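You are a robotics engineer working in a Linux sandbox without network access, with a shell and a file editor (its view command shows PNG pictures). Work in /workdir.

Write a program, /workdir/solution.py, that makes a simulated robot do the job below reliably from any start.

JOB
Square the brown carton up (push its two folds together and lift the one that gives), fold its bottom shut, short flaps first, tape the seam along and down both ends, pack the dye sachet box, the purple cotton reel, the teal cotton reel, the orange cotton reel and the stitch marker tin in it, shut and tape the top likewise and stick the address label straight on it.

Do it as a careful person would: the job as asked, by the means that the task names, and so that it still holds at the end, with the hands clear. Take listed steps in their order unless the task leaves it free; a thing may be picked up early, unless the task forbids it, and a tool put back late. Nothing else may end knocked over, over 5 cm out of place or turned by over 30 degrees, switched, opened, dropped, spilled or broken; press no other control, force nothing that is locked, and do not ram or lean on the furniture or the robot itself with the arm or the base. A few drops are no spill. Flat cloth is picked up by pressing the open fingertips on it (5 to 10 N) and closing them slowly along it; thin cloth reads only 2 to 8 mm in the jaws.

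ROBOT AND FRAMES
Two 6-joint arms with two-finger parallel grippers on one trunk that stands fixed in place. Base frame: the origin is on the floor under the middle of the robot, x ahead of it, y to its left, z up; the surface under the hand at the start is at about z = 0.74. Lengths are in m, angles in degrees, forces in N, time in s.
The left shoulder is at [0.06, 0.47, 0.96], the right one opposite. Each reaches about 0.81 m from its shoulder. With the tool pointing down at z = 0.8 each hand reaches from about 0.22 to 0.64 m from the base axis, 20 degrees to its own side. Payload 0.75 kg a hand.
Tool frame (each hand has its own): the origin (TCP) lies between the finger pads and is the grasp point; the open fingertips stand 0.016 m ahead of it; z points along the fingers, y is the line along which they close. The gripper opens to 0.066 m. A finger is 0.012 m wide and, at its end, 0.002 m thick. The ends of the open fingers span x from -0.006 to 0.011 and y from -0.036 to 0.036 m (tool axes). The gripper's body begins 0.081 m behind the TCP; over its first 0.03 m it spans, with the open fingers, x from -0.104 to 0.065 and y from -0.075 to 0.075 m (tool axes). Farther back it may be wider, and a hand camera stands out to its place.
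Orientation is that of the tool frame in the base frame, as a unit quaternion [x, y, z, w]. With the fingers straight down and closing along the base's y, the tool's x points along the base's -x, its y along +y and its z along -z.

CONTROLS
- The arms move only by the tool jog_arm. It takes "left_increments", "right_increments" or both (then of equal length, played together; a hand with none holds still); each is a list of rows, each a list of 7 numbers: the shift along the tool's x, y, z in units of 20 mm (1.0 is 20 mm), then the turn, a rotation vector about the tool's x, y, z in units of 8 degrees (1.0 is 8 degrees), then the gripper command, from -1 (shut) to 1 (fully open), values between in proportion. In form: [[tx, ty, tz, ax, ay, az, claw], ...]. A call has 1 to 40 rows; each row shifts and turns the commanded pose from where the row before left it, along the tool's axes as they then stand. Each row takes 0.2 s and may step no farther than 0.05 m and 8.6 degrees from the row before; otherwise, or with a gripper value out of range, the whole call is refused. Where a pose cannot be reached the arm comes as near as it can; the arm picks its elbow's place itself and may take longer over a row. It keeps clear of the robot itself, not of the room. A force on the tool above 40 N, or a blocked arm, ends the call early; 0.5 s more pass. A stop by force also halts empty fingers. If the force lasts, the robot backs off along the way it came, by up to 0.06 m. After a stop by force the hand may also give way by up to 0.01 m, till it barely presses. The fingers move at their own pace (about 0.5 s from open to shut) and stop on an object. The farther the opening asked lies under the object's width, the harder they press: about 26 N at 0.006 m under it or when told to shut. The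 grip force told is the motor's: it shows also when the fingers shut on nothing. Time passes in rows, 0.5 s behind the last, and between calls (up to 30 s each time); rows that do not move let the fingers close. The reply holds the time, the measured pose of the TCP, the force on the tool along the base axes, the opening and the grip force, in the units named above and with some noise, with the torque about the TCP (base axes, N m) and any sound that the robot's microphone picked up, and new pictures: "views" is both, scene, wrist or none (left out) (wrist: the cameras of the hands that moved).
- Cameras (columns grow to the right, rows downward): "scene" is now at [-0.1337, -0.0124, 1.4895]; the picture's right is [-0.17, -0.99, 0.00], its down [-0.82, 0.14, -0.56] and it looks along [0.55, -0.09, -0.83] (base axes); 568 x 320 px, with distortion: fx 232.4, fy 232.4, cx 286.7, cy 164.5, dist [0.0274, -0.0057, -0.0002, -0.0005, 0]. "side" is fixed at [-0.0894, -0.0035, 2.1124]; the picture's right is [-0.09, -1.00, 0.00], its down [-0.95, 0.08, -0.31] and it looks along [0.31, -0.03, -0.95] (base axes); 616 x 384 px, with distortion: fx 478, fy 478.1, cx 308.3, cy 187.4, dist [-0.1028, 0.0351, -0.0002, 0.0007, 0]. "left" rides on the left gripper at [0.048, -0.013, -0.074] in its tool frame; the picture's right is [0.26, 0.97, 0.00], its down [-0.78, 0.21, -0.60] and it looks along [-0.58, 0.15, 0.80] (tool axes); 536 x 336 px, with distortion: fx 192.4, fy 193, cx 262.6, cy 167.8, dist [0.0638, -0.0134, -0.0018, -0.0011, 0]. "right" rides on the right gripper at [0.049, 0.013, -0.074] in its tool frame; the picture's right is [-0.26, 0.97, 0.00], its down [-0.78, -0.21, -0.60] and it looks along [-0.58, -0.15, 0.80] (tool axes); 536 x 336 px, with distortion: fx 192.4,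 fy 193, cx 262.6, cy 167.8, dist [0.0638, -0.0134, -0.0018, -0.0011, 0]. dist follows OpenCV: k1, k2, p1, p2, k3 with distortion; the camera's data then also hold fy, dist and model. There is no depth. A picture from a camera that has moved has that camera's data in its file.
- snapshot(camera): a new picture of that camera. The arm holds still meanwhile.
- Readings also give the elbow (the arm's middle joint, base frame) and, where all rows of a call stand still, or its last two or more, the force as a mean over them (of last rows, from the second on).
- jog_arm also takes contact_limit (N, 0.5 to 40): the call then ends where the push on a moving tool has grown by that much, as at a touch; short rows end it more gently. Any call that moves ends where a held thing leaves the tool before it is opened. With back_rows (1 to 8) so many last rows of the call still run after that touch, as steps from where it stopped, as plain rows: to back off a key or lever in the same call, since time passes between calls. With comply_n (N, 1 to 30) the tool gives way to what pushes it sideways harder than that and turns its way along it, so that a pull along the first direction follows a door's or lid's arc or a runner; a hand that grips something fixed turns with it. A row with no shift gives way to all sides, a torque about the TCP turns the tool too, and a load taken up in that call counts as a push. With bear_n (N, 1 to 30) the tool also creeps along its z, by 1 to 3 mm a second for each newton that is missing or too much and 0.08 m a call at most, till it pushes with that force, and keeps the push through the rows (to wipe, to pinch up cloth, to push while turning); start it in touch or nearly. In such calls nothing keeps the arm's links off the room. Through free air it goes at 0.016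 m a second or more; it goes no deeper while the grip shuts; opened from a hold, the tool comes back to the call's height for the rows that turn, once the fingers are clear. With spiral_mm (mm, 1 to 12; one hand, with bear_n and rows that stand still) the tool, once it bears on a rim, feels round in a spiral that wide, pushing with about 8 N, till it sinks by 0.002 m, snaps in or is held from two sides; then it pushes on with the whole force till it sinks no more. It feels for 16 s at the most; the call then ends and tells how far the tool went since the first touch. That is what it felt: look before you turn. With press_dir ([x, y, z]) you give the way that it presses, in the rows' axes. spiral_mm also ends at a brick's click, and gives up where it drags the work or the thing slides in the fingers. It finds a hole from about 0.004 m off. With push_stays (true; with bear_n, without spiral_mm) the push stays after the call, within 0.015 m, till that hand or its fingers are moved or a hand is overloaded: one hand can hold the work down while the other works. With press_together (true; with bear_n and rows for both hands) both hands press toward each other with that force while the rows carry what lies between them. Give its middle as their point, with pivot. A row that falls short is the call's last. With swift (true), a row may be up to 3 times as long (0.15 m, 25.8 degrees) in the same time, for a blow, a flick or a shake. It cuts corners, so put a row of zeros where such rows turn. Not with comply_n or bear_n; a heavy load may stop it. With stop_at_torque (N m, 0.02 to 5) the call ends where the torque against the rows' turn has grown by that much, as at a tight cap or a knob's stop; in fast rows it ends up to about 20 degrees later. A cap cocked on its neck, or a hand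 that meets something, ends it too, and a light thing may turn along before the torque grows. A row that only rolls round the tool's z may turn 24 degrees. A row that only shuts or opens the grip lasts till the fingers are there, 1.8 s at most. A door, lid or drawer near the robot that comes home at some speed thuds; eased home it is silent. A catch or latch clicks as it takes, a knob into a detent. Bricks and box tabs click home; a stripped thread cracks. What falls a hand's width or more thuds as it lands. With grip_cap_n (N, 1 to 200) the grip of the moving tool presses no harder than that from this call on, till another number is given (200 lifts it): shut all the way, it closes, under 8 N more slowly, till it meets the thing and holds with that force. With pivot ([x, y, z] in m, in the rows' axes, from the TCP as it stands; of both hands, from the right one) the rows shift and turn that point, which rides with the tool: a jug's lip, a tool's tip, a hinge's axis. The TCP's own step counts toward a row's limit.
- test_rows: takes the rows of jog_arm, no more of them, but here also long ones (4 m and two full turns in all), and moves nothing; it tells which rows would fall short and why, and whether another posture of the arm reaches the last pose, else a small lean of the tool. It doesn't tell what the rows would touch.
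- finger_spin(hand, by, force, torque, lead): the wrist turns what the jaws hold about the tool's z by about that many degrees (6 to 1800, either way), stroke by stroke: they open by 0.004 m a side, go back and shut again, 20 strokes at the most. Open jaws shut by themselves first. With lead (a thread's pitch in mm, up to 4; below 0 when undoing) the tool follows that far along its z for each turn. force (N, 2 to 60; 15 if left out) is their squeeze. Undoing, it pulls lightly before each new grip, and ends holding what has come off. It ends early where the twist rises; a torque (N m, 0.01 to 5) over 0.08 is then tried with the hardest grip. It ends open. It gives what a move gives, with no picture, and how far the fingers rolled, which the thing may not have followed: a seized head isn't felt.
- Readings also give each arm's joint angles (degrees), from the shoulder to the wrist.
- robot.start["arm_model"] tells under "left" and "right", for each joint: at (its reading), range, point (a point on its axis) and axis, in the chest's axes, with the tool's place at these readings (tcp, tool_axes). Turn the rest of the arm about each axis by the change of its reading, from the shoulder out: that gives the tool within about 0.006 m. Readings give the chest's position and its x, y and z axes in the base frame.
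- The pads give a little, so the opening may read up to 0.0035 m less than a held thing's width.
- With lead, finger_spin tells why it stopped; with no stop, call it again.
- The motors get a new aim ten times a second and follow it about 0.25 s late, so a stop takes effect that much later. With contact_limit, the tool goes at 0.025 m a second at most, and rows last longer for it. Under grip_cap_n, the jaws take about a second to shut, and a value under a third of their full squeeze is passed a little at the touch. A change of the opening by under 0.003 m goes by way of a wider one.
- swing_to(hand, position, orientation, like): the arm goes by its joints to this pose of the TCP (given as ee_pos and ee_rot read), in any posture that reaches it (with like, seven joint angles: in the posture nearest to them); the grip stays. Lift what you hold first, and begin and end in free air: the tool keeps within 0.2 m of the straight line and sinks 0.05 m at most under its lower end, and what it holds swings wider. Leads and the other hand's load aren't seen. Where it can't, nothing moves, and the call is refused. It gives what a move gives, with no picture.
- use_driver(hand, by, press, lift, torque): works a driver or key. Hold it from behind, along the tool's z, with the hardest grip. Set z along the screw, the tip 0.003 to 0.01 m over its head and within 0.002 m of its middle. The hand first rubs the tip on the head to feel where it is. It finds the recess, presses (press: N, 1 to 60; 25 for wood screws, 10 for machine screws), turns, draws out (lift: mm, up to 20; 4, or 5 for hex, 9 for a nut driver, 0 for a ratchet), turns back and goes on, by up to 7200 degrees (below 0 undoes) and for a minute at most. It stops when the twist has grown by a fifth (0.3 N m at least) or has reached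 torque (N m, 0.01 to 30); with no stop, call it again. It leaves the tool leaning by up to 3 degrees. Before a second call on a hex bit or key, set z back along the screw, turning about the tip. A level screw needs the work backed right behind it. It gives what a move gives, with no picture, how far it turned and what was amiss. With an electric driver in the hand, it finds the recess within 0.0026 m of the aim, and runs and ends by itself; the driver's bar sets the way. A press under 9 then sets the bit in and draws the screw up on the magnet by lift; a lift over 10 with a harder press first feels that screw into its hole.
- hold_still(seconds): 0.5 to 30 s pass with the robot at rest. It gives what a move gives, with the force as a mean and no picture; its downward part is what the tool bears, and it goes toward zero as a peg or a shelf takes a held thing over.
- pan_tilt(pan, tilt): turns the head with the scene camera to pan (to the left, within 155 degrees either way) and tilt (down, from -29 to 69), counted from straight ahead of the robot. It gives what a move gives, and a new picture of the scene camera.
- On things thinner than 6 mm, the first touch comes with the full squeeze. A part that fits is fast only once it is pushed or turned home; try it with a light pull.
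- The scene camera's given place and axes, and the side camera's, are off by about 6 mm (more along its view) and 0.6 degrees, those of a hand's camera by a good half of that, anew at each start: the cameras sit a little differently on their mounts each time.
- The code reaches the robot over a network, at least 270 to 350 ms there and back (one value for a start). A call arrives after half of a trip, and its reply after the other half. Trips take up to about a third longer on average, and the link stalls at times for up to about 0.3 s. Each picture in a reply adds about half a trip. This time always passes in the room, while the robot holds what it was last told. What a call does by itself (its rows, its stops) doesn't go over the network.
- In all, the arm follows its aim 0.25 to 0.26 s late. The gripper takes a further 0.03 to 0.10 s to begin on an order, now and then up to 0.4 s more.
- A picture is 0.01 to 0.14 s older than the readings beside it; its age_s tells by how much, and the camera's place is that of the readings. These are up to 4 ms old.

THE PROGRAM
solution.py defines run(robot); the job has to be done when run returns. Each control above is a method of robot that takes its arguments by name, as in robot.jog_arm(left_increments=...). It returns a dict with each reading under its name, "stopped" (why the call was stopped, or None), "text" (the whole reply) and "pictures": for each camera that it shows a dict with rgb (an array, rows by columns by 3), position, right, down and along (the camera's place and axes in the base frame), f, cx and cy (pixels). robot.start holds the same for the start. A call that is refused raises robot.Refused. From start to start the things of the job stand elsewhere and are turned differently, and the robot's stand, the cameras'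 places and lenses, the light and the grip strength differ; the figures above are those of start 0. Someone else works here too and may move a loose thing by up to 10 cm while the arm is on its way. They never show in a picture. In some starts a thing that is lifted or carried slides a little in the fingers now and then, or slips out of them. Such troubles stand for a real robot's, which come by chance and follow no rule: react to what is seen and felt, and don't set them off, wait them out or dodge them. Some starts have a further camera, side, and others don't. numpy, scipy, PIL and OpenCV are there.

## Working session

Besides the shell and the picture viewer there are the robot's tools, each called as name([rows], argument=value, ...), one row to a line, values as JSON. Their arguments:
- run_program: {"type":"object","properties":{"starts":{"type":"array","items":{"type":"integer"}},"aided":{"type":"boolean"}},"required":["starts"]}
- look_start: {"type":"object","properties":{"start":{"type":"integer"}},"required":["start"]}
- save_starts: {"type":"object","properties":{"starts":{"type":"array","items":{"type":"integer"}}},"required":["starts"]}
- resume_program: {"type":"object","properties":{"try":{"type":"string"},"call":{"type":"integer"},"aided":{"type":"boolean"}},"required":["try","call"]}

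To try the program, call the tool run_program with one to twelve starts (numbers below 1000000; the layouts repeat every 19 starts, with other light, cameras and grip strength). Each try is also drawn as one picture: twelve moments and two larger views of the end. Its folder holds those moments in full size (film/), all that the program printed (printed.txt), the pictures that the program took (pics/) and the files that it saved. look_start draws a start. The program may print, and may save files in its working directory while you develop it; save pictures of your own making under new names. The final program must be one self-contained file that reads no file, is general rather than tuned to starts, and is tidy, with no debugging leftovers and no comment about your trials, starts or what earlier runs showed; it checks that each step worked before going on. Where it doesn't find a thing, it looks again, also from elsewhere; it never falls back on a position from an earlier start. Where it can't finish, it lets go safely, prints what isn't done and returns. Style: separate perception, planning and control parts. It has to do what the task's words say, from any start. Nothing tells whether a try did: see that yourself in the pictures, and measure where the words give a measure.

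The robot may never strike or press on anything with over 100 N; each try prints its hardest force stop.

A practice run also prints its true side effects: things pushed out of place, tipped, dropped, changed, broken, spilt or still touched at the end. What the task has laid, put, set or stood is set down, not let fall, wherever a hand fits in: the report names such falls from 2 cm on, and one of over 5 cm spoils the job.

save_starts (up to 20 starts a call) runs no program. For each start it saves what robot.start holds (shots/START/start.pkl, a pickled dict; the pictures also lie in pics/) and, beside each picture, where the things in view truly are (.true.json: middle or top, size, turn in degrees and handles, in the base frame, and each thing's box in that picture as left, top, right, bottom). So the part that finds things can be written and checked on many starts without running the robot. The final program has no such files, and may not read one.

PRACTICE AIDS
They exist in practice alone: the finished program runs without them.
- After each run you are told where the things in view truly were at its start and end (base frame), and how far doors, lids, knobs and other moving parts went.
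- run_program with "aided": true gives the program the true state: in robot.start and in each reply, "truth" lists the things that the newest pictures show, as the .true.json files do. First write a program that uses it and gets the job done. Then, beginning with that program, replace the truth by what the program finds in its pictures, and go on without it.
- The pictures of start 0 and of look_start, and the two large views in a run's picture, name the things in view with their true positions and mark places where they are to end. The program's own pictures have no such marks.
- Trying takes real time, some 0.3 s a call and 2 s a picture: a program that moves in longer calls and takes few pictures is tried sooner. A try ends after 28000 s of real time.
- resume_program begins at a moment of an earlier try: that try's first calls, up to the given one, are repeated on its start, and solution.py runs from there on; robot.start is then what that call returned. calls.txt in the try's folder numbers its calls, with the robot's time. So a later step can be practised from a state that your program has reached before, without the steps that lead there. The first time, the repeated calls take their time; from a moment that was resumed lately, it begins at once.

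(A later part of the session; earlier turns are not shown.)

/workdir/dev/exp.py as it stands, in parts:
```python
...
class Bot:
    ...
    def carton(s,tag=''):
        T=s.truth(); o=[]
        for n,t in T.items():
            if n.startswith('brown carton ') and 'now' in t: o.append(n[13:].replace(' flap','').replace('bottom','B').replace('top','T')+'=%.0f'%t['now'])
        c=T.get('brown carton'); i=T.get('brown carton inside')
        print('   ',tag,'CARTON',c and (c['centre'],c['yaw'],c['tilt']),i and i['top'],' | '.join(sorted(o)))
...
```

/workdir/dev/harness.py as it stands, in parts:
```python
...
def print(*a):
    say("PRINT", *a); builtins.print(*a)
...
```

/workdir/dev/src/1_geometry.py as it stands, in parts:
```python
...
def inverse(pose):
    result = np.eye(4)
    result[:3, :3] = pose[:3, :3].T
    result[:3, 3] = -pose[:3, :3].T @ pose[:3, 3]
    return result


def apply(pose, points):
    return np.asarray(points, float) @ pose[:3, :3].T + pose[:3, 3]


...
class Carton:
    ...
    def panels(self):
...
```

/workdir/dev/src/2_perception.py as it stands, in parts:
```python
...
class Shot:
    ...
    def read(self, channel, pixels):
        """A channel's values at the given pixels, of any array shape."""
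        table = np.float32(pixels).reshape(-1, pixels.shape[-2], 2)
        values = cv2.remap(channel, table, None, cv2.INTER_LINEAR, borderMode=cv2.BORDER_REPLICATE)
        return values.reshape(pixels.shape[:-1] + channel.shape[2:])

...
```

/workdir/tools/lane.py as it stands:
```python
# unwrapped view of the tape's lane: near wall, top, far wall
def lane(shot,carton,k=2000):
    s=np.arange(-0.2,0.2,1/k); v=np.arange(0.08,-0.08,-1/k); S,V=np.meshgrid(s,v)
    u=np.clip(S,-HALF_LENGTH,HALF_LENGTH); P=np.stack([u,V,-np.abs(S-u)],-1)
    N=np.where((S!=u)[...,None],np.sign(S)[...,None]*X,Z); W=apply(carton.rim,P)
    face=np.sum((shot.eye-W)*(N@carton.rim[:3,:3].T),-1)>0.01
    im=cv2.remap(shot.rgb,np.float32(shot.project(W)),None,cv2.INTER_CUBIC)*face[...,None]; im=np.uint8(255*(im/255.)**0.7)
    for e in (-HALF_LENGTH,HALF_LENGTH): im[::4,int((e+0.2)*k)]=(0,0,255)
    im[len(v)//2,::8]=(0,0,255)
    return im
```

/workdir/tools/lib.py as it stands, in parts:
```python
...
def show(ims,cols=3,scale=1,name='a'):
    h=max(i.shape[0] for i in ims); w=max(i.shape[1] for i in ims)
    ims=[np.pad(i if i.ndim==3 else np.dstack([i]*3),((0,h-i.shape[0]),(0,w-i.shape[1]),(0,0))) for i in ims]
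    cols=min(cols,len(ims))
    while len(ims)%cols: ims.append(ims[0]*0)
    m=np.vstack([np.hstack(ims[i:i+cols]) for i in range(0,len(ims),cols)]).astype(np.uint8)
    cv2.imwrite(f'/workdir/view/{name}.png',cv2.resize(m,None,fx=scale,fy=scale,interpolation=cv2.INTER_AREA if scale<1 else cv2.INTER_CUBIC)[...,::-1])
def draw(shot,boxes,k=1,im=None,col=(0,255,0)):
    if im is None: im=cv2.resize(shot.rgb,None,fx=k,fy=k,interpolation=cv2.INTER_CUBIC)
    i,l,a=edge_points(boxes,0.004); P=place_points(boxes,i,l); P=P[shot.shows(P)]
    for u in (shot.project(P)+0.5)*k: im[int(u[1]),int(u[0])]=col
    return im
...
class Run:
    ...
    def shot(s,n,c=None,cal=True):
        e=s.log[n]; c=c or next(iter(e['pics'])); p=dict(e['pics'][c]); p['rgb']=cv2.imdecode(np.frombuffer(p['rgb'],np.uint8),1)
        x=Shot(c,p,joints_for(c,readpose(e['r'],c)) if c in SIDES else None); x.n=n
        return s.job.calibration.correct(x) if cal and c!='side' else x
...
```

run_program(starts=[15,0,3,10], aided=true)

```text
start 15: the program ran to its end; ended at 766 s after 310 calls; force stops 0; side effects: none; picture: runs/068_start15/film.png
truly, at the start (base frame, m): brown carton middle [0.442, -0.045, 0.742], turned -90.0 degrees; dye sachet box middle [0.449, 0.183, 0.755], turned 10.0 degrees; brown carton inside top [0.397, -0.045, 0.818], turned -90.0 degrees; purple cotton reel middle [0.362, 0.306, 0.761], turned -159.0 degrees; teal cotton reel middle [0.337, 0.23, 0.761], turned -80.0 degrees; orange cotton reel middle [0.479, 0.308, 0.761], turned -128.0 degrees; stitch marker tin middle [0.38, 0.399, 0.753], turned 77.0 degrees; address label middle [0.562, 0.23, 0.815], turned -90.0 degrees; brown carton left bottom flap middle [0.357, -0.01, 0.748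], turned to 0.0 degrees (shut 90.0, open 0.0); brown carton front bottom flap middle [0.353, -0.045, 0.742], turned to 0.0 degrees (shut 90.0, open 0.0); brown carton left wall middle [0.442, -0.01, 0.748], turned to 2.0 degrees (shut 90.0, open 0.0); brown carton back bottom flap middle [0.353, -0.195, 0.751], turned to 0.0 degrees (shut 90.0, open 0.0); brown carton left top flap middle [0.527, -0.01, 0.748], turned to 0.0 degrees (shut 90.0, open 0.0); brown carton back wall middle [0.442, -0.195, 0.751], turned to 178.0 degrees (shut 90.0, open 0.0); brown carton front top flap middle [0.531, -0.045, 0.742], turned to 0.0 degrees (shut 90.0, open 0.0); brown carton back top flap middle [0.531, -0.195, 0.751], turned to 0.0 degrees (shut 90.0, open 0.0)
truly, at the end (base frame, m): brown carton middle [0.309, -0.161, 0.866], turned -33.0 degrees; dye sachet box middle [0.303, 0.388, 0.755], turned 91.0 degrees; brown carton inside top [0.351, -0.097, 0.911], turned -33.0 degrees; purple cotton reel middle [0.362, 0.306, 0.761], turned -159.0 degrees; teal cotton reel middle [0.337, 0.23, 0.761], turned -80.0 degrees; orange cotton reel middle [0.479, 0.308, 0.761], turned -128.0 degrees; stitch marker tin middle [0.38, 0.399, 0.753], turned 77.0 degrees; address label middle [0.562, 0.23, 0.815], turned -90.0 degrees; brown carton left bottom flap middle [0.29, -0.059, 0.903], turned to 104.8 degrees (shut 90.0, open 0.0); brown carton right bottom flap middle [0.417, -0.138, 0.903], turned to 105.0 degrees (shut 90.0, open 0.0); brown carton left wall middle [0.259, -0.038, 0.866], turned to 87.4 degrees (shut 90.0, open 0.0); brown carton right wall middle [0.448, -0.159, 0.866], turned to 87.4 degrees (shut 90.0, open 0.0); brown carton back bottom flap middle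 [0.377, -0.068, 0.917], turned to 90.7 degrees (shut 90.0, open 0.0); brown carton front bottom flap middle [0.33, -0.129, 0.917], turned to 90.6 degrees (shut 90.0, open 0.0); brown carton back wall middle [0.398, -0.036, 0.866], turned to 92.6 degrees (shut 90.0, open 0.0); brown carton left top flap middle [0.259, -0.038, 0.782], turned to 0.2 degrees (shut 90.0, open 0.0)
truly, parts that move: brown carton left bottom flap turns from 90 (shut) to 0 (open) degrees: 0 at the start, 0 to 172 on the way, 104.8 at the end; brown carton front bottom flap turns from 90 (shut) to 0 (open) degrees: 0 at the start, -0.2 to 90.7 on the way, 90.6 at the end; brown carton left wall turns from 90 (shut) to 0 (open) degrees: 2 at the start, 2 to 135 on the way, 87.4 at the end; brown carton back bottom flap turns from 90 (shut) to 0 (open) degrees: 0 at the start, 0 to 90.7 on the way, 90.7 at the end; brown carton left top flap turns from 90 (shut) to 0 (open) degrees: 0 at the start, -0.5 to 0.2 on the way, 0.2 at the end; brown carton back wall turns from 90 (shut) to 0 (open) degrees: 178 at the start, 45 to 178 on the way, 92.6 at the end; brown carton front top flap turns from 90 (shut) to 0 (open) degrees: 0 at the start, 0 to 5 on the way, 1.6 at the end; brown carton back top flap turns from 90 (shut) to 0 (open) degrees: 0 at the start, -0.9 to 1.3 on the way, 0.1 at the end
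Trying again: the fingers did not pinch the short flaps to their walls.
Trying again: the fingers did not pinch the short flaps to their walls.
Trying again: the tape does not run along the seam and down both ends.
Trying again: the tape does not run along the seam and down both ends.

start 0: the program ran to its end; ended at 241 s after 114 calls; force stops 0; side effects: none; picture: runs/068_start0/film.png
truly, at the start (base frame, m): brown carton middle [0.423, -0.14, 0.742], turned -93.0 degrees; dye sachet box middle [0.375, 0.277, 0.755], turned 152.0 degrees; brown carton inside top [0.378, -0.138, 0.818], turned -93.0 degrees; purple cotton reel middle [0.33, 0.113, 0.761], turned -58.0 degrees; teal cotton reel middle [0.291, 0.198, 0.761], turned 88.0 degrees; orange cotton reel middle [0.391, 0.032, 0.761], turned 100.0 degrees; stitch marker tin middle [0.533, 0.047, 0.753], turned 99.0 degrees; address label middle [0.478, 0.156, 0.815], turned -92.0 degrees; brown carton left bottom flap middle [0.34, -0.1, 0.748], turned to 0.0 degrees (shut 90.0, open 0.0); brown carton front bottom flap middle [0.334, -0.135, 0.742], turned to 0.0 degrees (shut 90.0, open 0.0); brown carton left wall middle [0.425, -0.105, 0.748], turned to 2.0 degrees (shut 90.0, open 0.0); label feeder middle [0.504, 0.155, 0.777], turned -92.0 degrees; brown carton back bottom flap middle [0.326, -0.285, 0.751], turned to 0.0 degrees (shut 90.0, open 0.0); brown carton back wall middle [0.415, -0.29, 0.751], turned to 178.0 degrees (shut 90.0, open 0.0); brown carton left top flap middle [0.51, -0.11, 0.748], turned to 0.0 degrees (shut 90.0, open 0.0); brown carton front top flap middle [0.512, -0.145, 0.742], turned to 0.0 degrees (shut 90.0, open 0.0)
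truly, at the end (base frame, m): brown carton middle [0.423, -0.14, 0.742], turned -93.0 degrees; dye sachet box middle [0.375, 0.277, 0.755], turned 152.0 degrees; brown carton inside top [0.378, -0.138, 0.818], turned -93.0 degrees; purple cotton reel middle [0.39, 0.189, 0.761], turned -13.0 degrees; teal cotton reel middle [0.291, 0.198, 0.761], turned 88.0 degrees; orange cotton reel middle [0.478, 0.279, 0.761], turned 85.0 degrees; stitch marker tin middle [0.533, 0.047, 0.753], turned 99.0 degrees; address label middle [0.478, 0.156, 0.815], turned -92.0 degrees; brown carton left top flap middle [0.51, -0.11, 0.748], turned to 0.0 degrees (shut 90.0, open 0.0); brown carton left wall middle [0.425, -0.105, 0.748], turned to 2.0 degrees (shut 90.0, open 0.0); brown carton front top flap middle [0.512, -0.145, 0.742], turned to 0.0 degrees (shut 90.0, open 0.0); brown carton left bottom flap middle [0.34, -0.1, 0.748], turned to 0.0 degrees (shut 90.0, open 0.0); label feeder middle [0.504, 0.155, 0.777], turned -92.0 degrees; brown carton front bottom flap middle [0.334, -0.135, 0.742], turned to 0.0 degrees (shut 90.0, open 0.0); leaflet middle [0.649, -0.241, 0.873], turned -90.0 degrees; brown carton back top flap middle [0.503, -0.295, 0.751], turned to 0.0 degrees (shut 90.0, open 0.0)
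truly, parts that move: brown carton left bottom flap turns from 90 (shut) to 0 (open) degrees: 0 at the start, 0 to 0 on the way, 0 at the end; brown carton front bottom flap turns from 90 (shut) to 0 (open) degrees: 0 at the start, 0 to 0 on the way, 0 at the end; brown carton left wall turns from 90 (shut) to 0 (open) degrees: 2 at the start, 2 to 2 on the way, 2 at the end; brown carton back bottom flap turns from 90 (shut) to 0 (open) degrees: 0 at the start, 0 to 0 on the way, 0 at the end; brown carton back wall turns from 90 (shut) to 0 (open) degrees: 178 at the start, 178 to 178 on the way, 178 at the end; brown carton left top flap turns from 90 (shut) to 0 (open) degrees: 0 at the start, 0 to 0 on the way, 0 at the end; brown carton front top flap turns from 90 (shut) to 0 (open) degrees: 0 at the start, 0 to 0 on the way, 0 at the end; brown carton back top flap turns from 90 (shut) to 0 (open) degrees: 0 at the start, 0 to 0 on the way, 0 at the end
Trying again: the stitch marker tin is not where it was.
Trying again: the stitch marker tin is not where it was.

start 3: the program ran to its end; ended at 459 s after 203 calls; force stops 0; side effects: none; picture: runs/068_start3/film.png
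truly, at the start (base frame, m): brown carton middle [0.342, -0.245, 0.742], turned -90.0 degrees; dye sachet box middle [0.337, 0.106, 0.755], turned 144.0 degrees; brown carton inside top [0.297, -0.245, 0.818], turned -90.0 degrees; purple cotton reel middle [0.311, 0.19, 0.761], turned -174.0 degrees; teal cotton reel middle [0.237, 0.03, 0.761], turned -80.0 degrees; orange cotton reel middle [0.364, -0.047, 0.761], turned -165.0 degrees; stitch marker tin middle [0.432, -0.097, 0.753], turned 177.0 degrees; address label middle [0.462, 0.03, 0.815], turned -90.0 degrees; label feeder middle [0.488, 0.03, 0.777], turned -90.0 degrees; brown carton back wall middle [0.342, -0.395, 0.751], turned to 178.0 degrees (shut 90.0, open 0.0); brown carton back top flap middle [0.431, -0.395, 0.751], turned to 0.0 degrees (shut 90.0, open 0.0); brown carton front top flap middle [0.431, -0.245, 0.742], turned to 0.0 degrees (shut 90.0, open 0.0); brown carton left wall middle [0.342, -0.21, 0.748], turned to 2.0 degrees (shut 90.0, open 0.0); brown carton left top flap middle [0.427, -0.21, 0.748], turned to 0.0 degrees (shut 90.0, open 0.0); brown carton back bottom flap middle [0.253, -0.395, 0.751], turned to 0.0 degrees (shut 90.0, open 0.0); brown carton front bottom flap middle [0.253, -0.245, 0.742], turned to 0.0 degrees (shut 90.0, open 0.0)
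truly, at the end (base frame, m): brown carton middle [0.3, -0.197, 0.742], turned -81.0 degrees; dye sachet box middle [0.392, 0.201, 0.755], turned 90.0 degrees; brown carton inside top [0.256, -0.203, 0.818], turned -81.0 degrees; purple cotton reel middle [0.311, 0.19, 0.761], turned -174.0 degrees; teal cotton reel middle [0.469, 0.201, 0.761], turned 56.0 degrees; orange cotton reel middle [0.544, 0.156, 0.761], turned 150.0 degrees; stitch marker tin middle [0.587, 0.232, 0.753], turned 72.0 degrees; address label middle [0.462, 0.03, 0.815], turned -90.0 degrees; brown carton back bottom flap middle [0.235, -0.358, 0.751], turned to 0.1 degrees (shut 90.0, open 0.0); brown carton back wall middle [0.323, -0.345, 0.751], turned to 178.0 degrees (shut 90.0, open 0.0); brown carton left wall middle [0.295, -0.162, 0.748], turned to 2.0 degrees (shut 90.0, open 0.0); brown carton left bottom flap middle [0.211, -0.175, 0.748], turned to 0.0 degrees (shut 90.0, open 0.0); brown carton back top flap middle [0.411, -0.331, 0.751], turned to 0.1 degrees (shut 90.0, open 0.0); brown carton left top flap middle [0.379, -0.149, 0.748], turned to 0.0 degrees (shut 90.0, open 0.0); brown carton front bottom flap middle [0.213, -0.21, 0.742], turned to 0.1 degrees (shut 90.0, open 0.0); brown carton front top flap middle [0.388, -0.183, 0.742], turned to 0.1 degrees (shut 90.0, open 0.0)
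truly, parts that move: brown carton back wall turns from 90 (shut) to 0 (open) degrees: 178 at the start, 178 to 178 on the way, 178 at the end; brown carton back top flap turns from 90 (shut) to 0 (open) degrees: 0 at the start, 0 to 0.1 on the way, 0.1 at the end; brown carton front top flap turns from 90 (shut) to 0 (open) degrees: 0 at the start, 0 to 0.1 on the way, 0.1 at the end; brown carton left wall turns from 90 (shut) to 0 (open) degrees: 2 at the start, 2 to 2 on the way, 2 at the end; brown carton left top flap turns from 90 (shut) to 0 (open) degrees: 0 at the start, 0 to 0 on the way, 0 at the end; brown carton back bottom flap turns from 90 (shut) to 0 (open) degrees: 0 at the start, 0 to 0.1 on the way, 0.1 at the end; brown carton front bottom flap turns from 90 (shut) to 0 (open) degrees: 0 at the start, 0 to 0.1 on the way, 0.1 at the end; brown carton left bottom flap turns from 90 (shut) to 0 (open) degrees: 0 at the start, 0 to 0 on the way, 0 at the end
Trying again: the carton did not stay square.
Trying again: the carton did not stay square.

start 10: the program ran to its end; ended at 811 s after 342 calls; force stops 0; side effects: none; picture: runs/068_start10/film.png
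truly, at the start (base frame, m): brown carton middle [0.392, -0.195, 0.742], turned -90.0 degrees; dye sachet box middle [0.415, 0.146, 0.755], turned -175.0 degrees; brown carton inside top [0.347, -0.195, 0.818], turned -90.0 degrees; purple cotton reel middle [0.404, 0.007, 0.761], turned 70.0 degrees; teal cotton reel middle [0.302, 0.127, 0.761], turned -179.0 degrees; orange cotton reel middle [0.474, 0.215, 0.761], turned 111.0 degrees; stitch marker tin middle [0.329, 0.013, 0.753], turned 104.0 degrees; address label middle [0.512, 0.08, 0.815], turned -90.0 degrees; brown carton left wall middle [0.392, -0.16, 0.748], turned to 2.0 degrees (shut 90.0, open 0.0); brown carton left top flap middle [0.477, -0.16, 0.748], turned to 0.0 degrees (shut 90.0, open 0.0); brown carton front top flap middle [0.481, -0.195, 0.742], turned to 0.0 degrees (shut 90.0, open 0.0); brown carton left bottom flap middle [0.307, -0.16, 0.748], turned to 0.0 degrees (shut 90.0, open 0.0); brown carton front bottom flap middle [0.303, -0.195, 0.742], turned to 0.0 degrees (shut 90.0, open 0.0); brown carton back wall middle [0.392, -0.345, 0.751], turned to 178.0 degrees (shut 90.0, open 0.0); brown carton back top flap middle [0.481, -0.345, 0.751], turned to 0.0 degrees (shut 90.0, open 0.0); brown carton back bottom flap middle [0.303, -0.345, 0.751], turned to 0.0 degrees (shut 90.0, open 0.0)
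truly, at the end (base frame, m): brown carton middle [0.302, -0.156, 0.866], turned -36.0 degrees; dye sachet box middle [0.387, 0.199, 0.755], turned 90.0 degrees; brown carton inside top [0.346, -0.093, 0.911], turned -36.0 degrees; purple cotton reel middle [0.551, 0.201, 0.761], turned -20.0 degrees; teal cotton reel middle [0.536, 0.275, 0.761], turned -164.0 degrees; orange cotton reel middle [0.474, 0.215, 0.761], turned 111.0 degrees; stitch marker tin middle [0.248, 0.182, 0.753], turned 13.0 degrees; address label middle [0.512, 0.08, 0.815], turned -90.0 degrees; brown carton left bottom flap middle [0.288, -0.053, 0.905], turned to 103.1 degrees (shut 90.0, open 0.0); brown carton right bottom flap middle [0.411, -0.138, 0.904], turned to 103.4 degrees (shut 90.0, open 0.0); brown carton left wall middle [0.258, -0.03, 0.866], turned to 87.4 degrees (shut 90.0, open 0.0); brown carton right wall middle [0.44, -0.161, 0.866], turned to 87.4 degrees (shut 90.0, open 0.0); brown carton back bottom flap middle [0.374, -0.066, 0.917], turned to 90.6 degrees (shut 90.0, open 0.0); brown carton front bottom flap middle [0.324, -0.125, 0.917], turned to 90.6 degrees (shut 90.0, open 0.0); brown carton back wall middle [0.397, -0.035, 0.866], turned to 92.6 degrees (shut 90.0, open 0.0); brown carton left top flap middle [0.258, -0.03, 0.782], turned to 0.0 degrees (shut 90.0, open 0.0)
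truly, parts that move: brown carton left wall turns from 90 (shut) to 0 (open) degrees: 2 at the start, 2 to 135 on the way, 87.4 at the end; brown carton left top flap turns from 90 (shut) to 0 (open) degrees: 0 at the start, 0 to 0 on the way, 0 at the end; brown carton front top flap turns from 90 (shut) to 0 (open) degrees: 0 at the start, -2.4 to 3.7 on the way, 0.4 at the end; brown carton left bottom flap turns from 90 (shut) to 0 (open) degrees: 0 at the start, 0 to 172 on the way, 103.1 at the end; brown carton front bottom flap turns from 90 (shut) to 0 (open) degrees: 0 at the start, -1.5 to 90.6 on the way, 90.6 at the end; brown carton back wall turns from 90 (shut) to 0 (open) degrees: 178 at the start, 45 to 178 on the way, 92.6 at the end; brown carton back top flap turns from 90 (shut) to 0 (open) degrees: 0 at the start, 0 to 2.1 on the way, 1 at the end; brown carton back bottom flap turns from 90 (shut) to 0 (open) degrees: 0 at the start, -1.4 to 90.7 on the way, 90.6 at the end
Trying again: the tape does not run along the seam and down both ends.
Trying again: the tape does not run along the seam and down both ends.
```

```bash
cd /workdir; cat > tools/q.sh <<'EOF'
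# q.sh run from-step [to-step] : compact log (no call lines unless V=1)
f=$(ls -d /workdir/runs/$1*|head -1)/log.txt
awk -v a="$2" -v b="${3:-99}" '/^== /{on=($2>=a && $2<=b)} on||/^EXC/' $f | { [ -n "$V" ] && cat || grep -v "^[0-9]"; } | cut -c1-${W:-200}
EOF
chmod +x tools/q.sh; echo ---0; tools/q.sh 068_start0 1 | tail -32; echo ---15; tools/q.sh 068_start15 2 | head -90
```

```text
---0
== 1 draw the carton into reach (call 43)
   pick purple cotton reel 0 4 left
    purple cotton reel ([0.33, 0.115], 0) 0.95
    purple cotton reel ([0.33, 0.115], 0) 0.91
   pick orange cotton reel 0 3.7 left
    orange cotton reel ([0.39, 0.034], 0) 0.91
    orange cotton reel ([0.39, 0.035], 0) 0.87
   pick stitch marker tin -45 1.1 right
    stitch marker tin None 0.14
PRINT Trying again: the stitch marker tin is not where it was.
   @ make_room:2088 pick:2069 sight:1994
      confirm in 0.999 around 0.01 430 1.00
   carton [ 0.4176 -0.2126  0.7459] -93.2 2.2 [0. 0. 0. 0.]
    address label None 0.25
    orange cotton reel None 0.06
    stitch marker tin None 0.13
    stitch marker tin None 0.13
    stitch marker tin ([0.534, 0.047], 0) 0.74
   pick stitch marker tin -45 1.1 right
    stitch marker tin None 0.14
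PRINT Trying again: the stitch marker tin is not where it was.
   @ make_room:2088 pick:2069 sight:1994
      confirm in 1.000 around 0.01 426 1.00
   carton [ 0.4177 -0.2125  0.7459] -93.2 2.2 [0. 0. 0. 0.]
    address label None 0.27
    orange cotton reel None 0.06
    stitch marker tin None 0.13
    stitch marker tin None 0.13
    stitch marker tin ([0.534, 0.047], 0) 0.75
   pick stitch marker tin -45 1.1 right
    stitch marker tin None 0.13
EXC Failure the stitch marker tin is not where it was @ make_room:2088 pick:2069 sight:1994
---15
== 2 square the carton (call 63)
      before in 1.000 around 0.00
      touch l -0.1 r -1.8
      confirm in 0.999 around 0.15 315 0.98
   carton [ 0.437  -0.073   0.8173] -90.3 82.4 [0. 0. 0. 0.]
== 3 stand it on its top (call 84)
      before in 1.000 around 0.16
      confirm in 0.996 around 0.13 200 0.96
   carton [ 0.3141 -0.0012  0.8665] -89.2 87.4 [0. 0. 2. 1.]
    orange cotton reel None 0.10
== 4 fold the bottom's short flaps (call 97)
      before in 0.992 around 0.09
PRINT Trying again: the fingers did not pinch the short flaps to their walls.
   @ <lambda>:1850 fold_short_flaps:2179
      confirm in 0.984 around 0.24 211 0.89
   carton [ 0.3195 -0.004   0.8665] -88.9 87.7 [ 0. 98.  3. 98.]
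      before in 0.997 around 0.11
PRINT Trying again: the fingers did not pinch the short flaps to their walls.
   @ <lambda>:1850 fold_short_flaps:2179
      confirm in 0.985 around 0.25 216 0.90
   carton [ 0.3216 -0.0061  0.8665] -88.6 87.5 [-0. 98.  3. 98.]
    address label None 0.28
      before in 0.998 around 0.11
      confirm in 0.998 around 0.17 261 0.98
   carton [ 0.3436 -0.0964  0.8665] -32.8 87.7 [-0. 98.  0. 98.]
== 5 fold the bottom's long flaps (call 144)
      before in 0.999 around 0.07
      confirm in 1.000 around 0.20 265 0.97
   carton [ 0.3476 -0.0978  0.8665] -32.5 86.3 [45. 98. 47. 98.]
== 6 tape the bottom (call 155)
    tape gun ([0.461, -0.456], 11) 0.85
      before in 1.000 around 0.13
   >> roller [149  16 -36] believed [145  -1 -33] lean -2 []
      gun fit [-0.0018  0.     -0.001   0.1023 -2.0944 -0.0329] [60, 48] 0.9166666666666666
    TEXT heard: rip, rip
   >> roller [129  12  -1] believed [108   4   5] lean -0 ['rip', 'rip']
    TEXT heard: rip, rip, rip, rip
   >> roller [12  2 15] believed [ 4 -3 17] lean 17 ['rip', 'rip', 'rip', 'rip']
    TEXT heard: rip, rip, rip
   >> roller [-137    3    7] believed [-143   -2    9] lean 24 ['rip', 'rip', 'rip']
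    TEXT heard: rip
   >> roller [-123    7  -53] believed [-115    0  -35] lean 50 ['rip']
    TEXT heard: snap
   >> roller [-127    9  -52] believed [-111    3  -38] lean 31 ['snap']
   >> roller [-162    9   40] believed [-149   -1   51] lean 28 []
      confirm in 0.999 around 0.19 214 0.98
   carton [ 0.348  -0.0975  0.8665] -32.2 86.6 [90. 90. 90. 90.]
      lane 2 [0.44 0.44 0.44]
      lane 3 [0.42 0.42 0.43]
      lane 1 [0.04 0.06 0.07]
   tape [1. 1. 0.]
PRINT Trying again: the tape does not run along the seam and down both ends.
   @ tape:2249 check_tape:2257
      confirm in 0.999 around 0.18 219 0.98
   carton [ 0.3478 -0.0975  0.8665] -32.4 86.7 [90. 90. 90. 90.]
    tape gun ([0.465, -0.457], 11) 0.85
      before in 1.000 around 0.04
   >> roller [149  16 -35] believed [145  -2 -33] lean -2 []
      gun fit [-0.0011  0.0001 -0.0002  0.111  -2.608  -0.0296] [63, 47] 0.9181818181818182
    TEXT heard: rip, rip
   >> roller [133  14  -2] believed [110   4   4] lean 1 ['rip', 'rip']
    TEXT heard: rip, rip, rip, rip
   >> roller [14  3 15] believed [ 6 -3 17] lean 17 ['rip', 'rip', 'rip', 'rip']
    TEXT heard: rip, rip, rip
   >> roller [-135    0    7] believed [-142   -4    9] lean 25 ['rip', 'rip', 'rip']
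    TEXT heard: rip, rip
   >> roller [-123    5  -54] believed [-115   -1  -36] lean 50 ['rip', 'rip']
    TEXT heard: snap
   >> roller [-125    6  -52] believed [-111    3  -38] lean 32 ['snap']
   >> roller [-157    9   43] believed [-148   -1   52] lean 29 []
      confirm in 0.999 around 0.18 215 0.97
   carton [ 0.3485 -0.0991  0.8665] -32.2 86.5 [90. 90. 90. 90.]
      lane 2 [0.43 0.44 0.44]
      lane 3 [0.42 0.42 0.43]
      lane 1 [0.04 0.06 0.09]
   tape [1. 1. 0.]
PRINT Trying again: the tape does not run along the seam and down both ends.
   @ tape:2249 check_tape:2257
      confirm in 1.000 around 0.19 220 0.98
   carton [ 0.348  -0.0989  0.8665] -32.4 86.7 [90. 90. 90. 90.]
    tape gun ([0.469, -0.46], 11) 0.86
      before in 1.000 around 0.04
   >> roller [150  14 -36] believed [146   0 -32] lean -2 []
      gun fit [-0.0013  0.0002  0.      0.0711 -2.2785  0.0161] [54, 47] 0.9108910891089109
    TEXT heard: rip, rip
   >> roller [133  12  -5] believed [110   4   3] lean 0 ['rip', 'rip']
    TEXT heard: rip, rip, rip, rip
   >> roller [15  5 15] believed [ 4 -2 19] lean 18 ['rip', 'rip', 'rip', 'rip']
    TEXT heard: rip, rip, rip
   >> roller [-134    0    5] believed [-142   -4   10] lean 25 ['rip', 'rip', 'rip']
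```

```bash
cd /workdir; grep -n "fold_short_flaps" runs/068_start15/log.txt | cut -c1-170 | head -8; grep -n "lane\|tape \[" runs/068_start10/log.txt | head -4; python3 - <<'EOF'
exec(open('/workdir/tools/lib.py').read()); exec(open('/workdir/tools/lane.py').read())
R=Run('068_start15'); ns=[n for n,e in R.log.items() if 'check_tape' in str(e['where']) and e['pics']]; print(ns)
s=R.shot(ns[1]); print(apply(inverse(R.job.carton.rim),s.eye))
R0=Run('068_start0'); n0=[n for n,e in R0.log.items() if 'sight' in str(e['where'])][-1]
show([draw(s,R.job.carton.panels()),R.shot(ns[0]).rgb,R0.shot(n0).rgb],3,0.9)
EOF
```

```text
65:102 t233 fold_short_flaps:2176 jog_ | l [0.322 0.104 0.911] e[ 3 -2  4] r1.2 o0.0583 | r [ 0.328 -0.107  0.913] e[5 1 6] r1.0 o0.0586
66:103 t237 fold_short_flaps:2177 jog_ | l [0.323 0.108 0.909] e[3 1 2] r0.7 o0.0049 | r [ 0.329 -0.113  0.91 ] e[ 6 -4  2] r1.1 o0.0046
68:   @ <lambda>:1850 fold_short_flaps:2179
79:119 t273 fold_short_flaps:2176 jog_ | l [0.325 0.104 0.909] e[0 1 1] r0.3 o0.0578 | r [ 0.329 -0.111  0.91 ] e[1 0 3] r0.4 o0.0581
80:120 t277 fold_short_flaps:2177 jog_ | l [0.325 0.106 0.906] e[ 1  2 -1] r0.4 o0.0051 | r [ 0.332 -0.114  0.908] e[ 3 -2  1] r0.7 o0.0046
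82:   @ <lambda>:1850 fold_short_flaps:2179
94:136 t314 fold_short_flaps:2176 jog_ | l [0.327 0.102 0.909] e[0 0 2] r0.4 o0.0578 | r [ 0.332 -0.112  0.909] e[1 1 2] r0.1 o0.0581
95:137 t318 fold_short_flaps:2177 jog_ | l [0.328 0.104 0.906] e[ 1  2 -1] r0.4 o0.0051 | r [ 0.335 -0.116  0.907] e[ 4 -2  0] r0.7 o0.0049
181:      lane 2 [0.43 0.43 0.43]
182:      lane 3 [0.38 0.39 0.4 ]
183:      lane 1 [0.25 0.26 0.27]
184:   tape [1. 1. 0.]
[]Traceback (most recent call last):
  File "<stdin>", line 3, in <module>
IndexError: list index out of range
```

View /workdir/view/a.png

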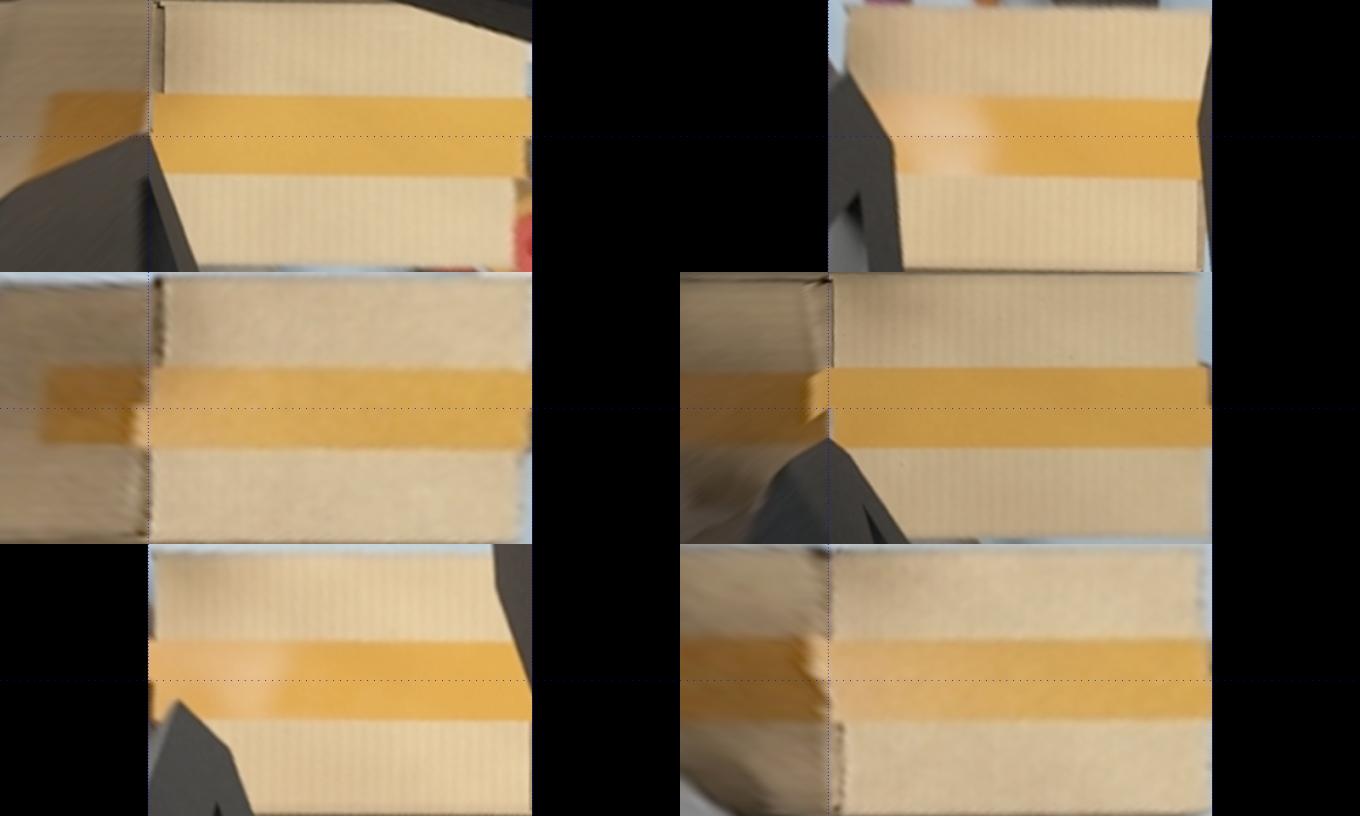

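```bash
cd /workdir; python3 - <<'EOF'
exec(open('/workdir/tools/lib.py').read())
ims=[]
for r in ('068_start15','068_start10'):
    R=Run(r); ns=[n for n,e in R.log.items() if e['pics']][-3:]
    s=R.shot(ns[1]); print(ns,s.name,apply(inverse(R.job.carton.rim),s.eye)); ims.append(draw(s,R.job.carton.panels()[3:4]))
R0=Run('068_start0'); n0=[n for n,e in R0.log.items() if e['pics']][-1]
show(ims+[R0.shot(n0).rgb],3,0.9)
EOF
```

```text
[308, 309, 310] right [ 0.1985 -0.1178  0.1165]
[340, 341, 342] right [ 0.1997 -0.1179  0.1214]
```

View /workdir/view/a.png

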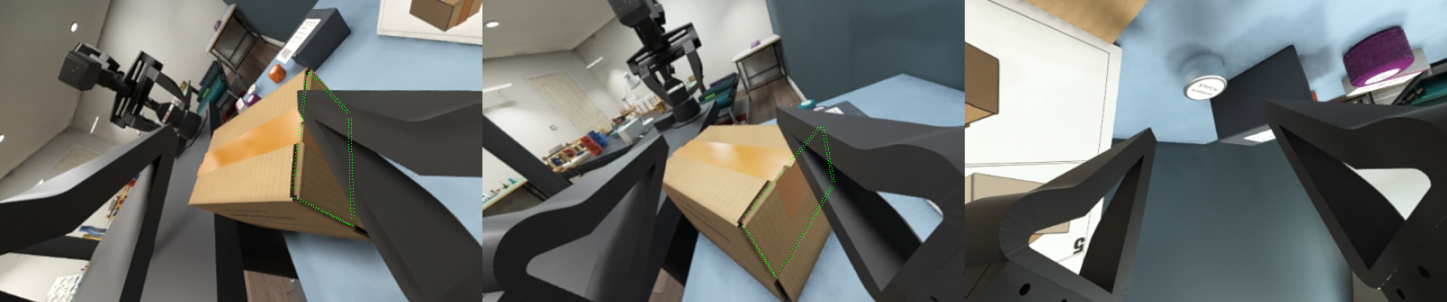

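```bash
cd /workdir; V=1 W=190 tools/q.sh 068_start3 1 2 | grep -v "pick:\|set_down\|put_back\|take:\|approach:\|let_go\|look_at\|reel\|sachet\|marker\|label" | tail -62 | head -48; for r in 15 10; do V=1 W=190 tools/q.sh 068_start$r 2 2 | grep "square:" | tail -5 | head -3; done
```

```text
129 t270 drag:2116 jog_ | r [ 0.348 -0.326  0.769] e[0 1 1] r0.2
130 t271 drag:2116 jog_ | r [ 0.348 -0.326  0.77 ] e[-1  1  2] r0.2
131 t272 drag:2116 jog_ | r [ 0.348 -0.326  0.772] e[0 1 4] r0.1
      touch r 2.8
132 t277 drag:2117 jog_ | r [ 0.326 -0.271  0.782] e[1 1 2] r0.4
133 t279 drag:2118 jog_ | r [ 0.325 -0.271  0.849] e[0 1 1] r0.3
      confirm in 0.983 around 0.00 305 1.00
   carton [ 0.3262 -0.2669  0.7458] -89.7 2.1 [0. 0. 0. 0.]
== 2 square the carton (call 138)
142 t297 square:2136 jog_ | l [ 0.326 -0.058  0.765] e[1 0 0] r0.2
      before in 0.952 around 0.00
144 t299 square:2138 jog_ | l [ 0.329 -0.061  0.761] e[ 4 -4  4] r1.2 | r [ 0.326 -0.477  0.757] e[-1  0  0] r0.4
145 t300 square:2138 jog_ | l [ 0.328 -0.061  0.761] e[ 3 -4  4] r1.1 | r [ 0.326 -0.477  0.757] e[-1  0  0] r0.4
146 t301 square:2138 jog_ | l [ 0.327 -0.06   0.759] e[ 2 -3  2] r0.6 | r [ 0.327 -0.477  0.76 ] e[ 0 -1  3] r0.3
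147 t302 square:2138 jog_ | l [ 0.327 -0.06   0.761] e[ 2 -3  4] r0.6
      touch l 0.1 r 1.7
148 t305 square:2139 jog_ | l [ 0.321 -0.076  0.759] e[-4 -4  2] r0.3 F[-8 22  3] T0.27 | r [ 0.327 -0.458  0.764] e[0 3 1] r0.3 F[ 5 -8 -6] T0.21
149 t314 square:2140 jog_ | l [ 0.324 -0.086  0.83 ] e[ -2  55 -78] r23.0 F[ 5 -8 -4] T0.25 | r [ 0.325 -0.363  0.892] e[ -1 -52  -3] r25.3 F[0 0 3] T0.29
150 t318 square:2140 jog_ | l [ 0.324 -0.143  0.906] e[-1 -1 -2] r0.4 F[-1  1 -5] T0.25 | r [ 0.325 -0.31   0.896] e[-1  1  1] r0.3 F[ 1 -1  4] T0.30
151 t325 square:2141 jog_ | l [ 0.326 -0.038  0.814] e[ 1 -2  4] r0.6 | r [ 0.328 -0.361  0.96 ] e[1 0 0] r0.2
      confirm in 0.497 around 0.28 79 0.86
      confirm in 0.531 around 0.30 91 0.84
      confirm in 0.978 around 0.01 325 0.99
   carton [ 0.3196 -0.2852  0.7461] -84.9 2.3 [0. 0. 0. 0.]
PRINT Trying again: the carton did not stay square.
   @ square:2144
      confirm in 0.974 around 0.02 332 1.00
   carton [ 0.3193 -0.2864  0.746 ] -84.9 2.3 [0. 0. 0. 0.]
      before in 0.944 around 0.00
168 t362 square:2138 jog_ | l [ 0.299 -0.076  0.755] e[-2  2 -2] r0.4 | r [ 0.338 -0.495  0.757] e[0 1 0] r0.2
169 t363 square:2138 jog_ | l [ 0.299 -0.076  0.756] e[-1  1 -1] r0.4 | r [ 0.337 -0.495  0.757] e[-1  1  0] r0.3
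170 t364 square:2138 jog_ | l [ 0.299 -0.077  0.758] e[-1  1  1] r0.4 | r [ 0.338 -0.495  0.759] e[0 0 2] r0.5
      touch l -0.2 r 1.2
171 t367 square:2139 jog_ | l [ 0.294 -0.102  0.764] e[ -8 -10   7] r1.1 F[-5 16  4] T0.07 | r [ 0.336 -0.472  0.763] e[-1  8  1] r0.8 F[ 5 -6 -5] T0.35
172 t376 square:2140 jog_ | l [ 0.3   -0.107  0.836] e[ -8  54 -72] r20.9 F[ 2 -6 -3] T0.24 | r [ 0.326 -0.381  0.892] e[  3 -50  -3] r23.8 F[-1  0  2] T0.24
173 t380 square:2140 jog_ | l [ 0.306 -0.164  0.911] e[-3 -2  3] r0.4 F[-4  8  3] T0.25 | r [ 0.323 -0.329  0.896] e[0 2 1] r0.4 F[2 0 3] T0.36
174 t387 square:2141 jog_ | l [ 0.3   -0.058  0.814] e[ 1 -1  4] r0.5 | r [ 0.328 -0.379  0.96 ] e[0 1 1] r0.4
      confirm in 0.537 around 0.15 80 0.88
      confirm in 0.544 around 0.15 78 0.87
      confirm in 0.854 around 0.00 129 0.67
      confirm in 0.978 around 0.01 326 1.00
   carton [ 0.3195 -0.2764  0.7457] -83.1 2.1 [0. 0. 0. 0.]
PRINT Trying again: the carton did not stay square.
   @ square:2144
      confirm in 0.972 around 0.03 316 0.99
   carton [ 0.3193 -0.2769  0.7458] -83.2 2.2 [0. 0. 0. 0.]
      before in 0.936 around 0.00
191 t425 square:2138 jog_ | l [ 0.294 -0.069  0.758] e[0 0 1] r0.3 | r [ 0.344 -0.484  0.757] e[0 1 0] r0.1
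75 t156 square:2138 jog_ | r [ 0.44  -0.331  0.761] e[2 1 4] r0.4
76 t159 square:2139 jog_ | l [0.437 0.069 0.757] e[-1 -3  0] r0.2 F[5 6 5] T0.53 | r [ 0.437 -0.313  0.764] e[0 5 1] r0.3 F[ -6 -12   3] T0.16
77 t168 square:2140 jog_ | l [0.437 0.061 0.824] e[ -1  59 -84] r23.6 F[0 1 2] T0.31 | r [ 0.439 -0.22   0.895] e[  1 -53   1] r24.9 F[ 1 -2  6] T0.19
137 t264 square:2138 jog_ | l [ 0.341 -0.036  0.76 ] e[ 3 -1  3] r0.7
138 t267 square:2139 jog_ | l [ 0.336 -0.053  0.758] e[-3 -4  1] r0.3 F[-5 16  4] T0.27 | r [ 0.366 -0.436  0.762] e[ 0  2 -1] r0.4 F[ 2 -9 -4] T0.52
139 t276 square:2140 jog_ | l [ 0.342 -0.059  0.825] e[ -2  60 -83] r23.6 F[ 5 -2 -4] T0.25 | r [ 0.363 -0.344  0.895] e[  8 -56   0] r24.7 F[ 1 -5 12] T0.36
```

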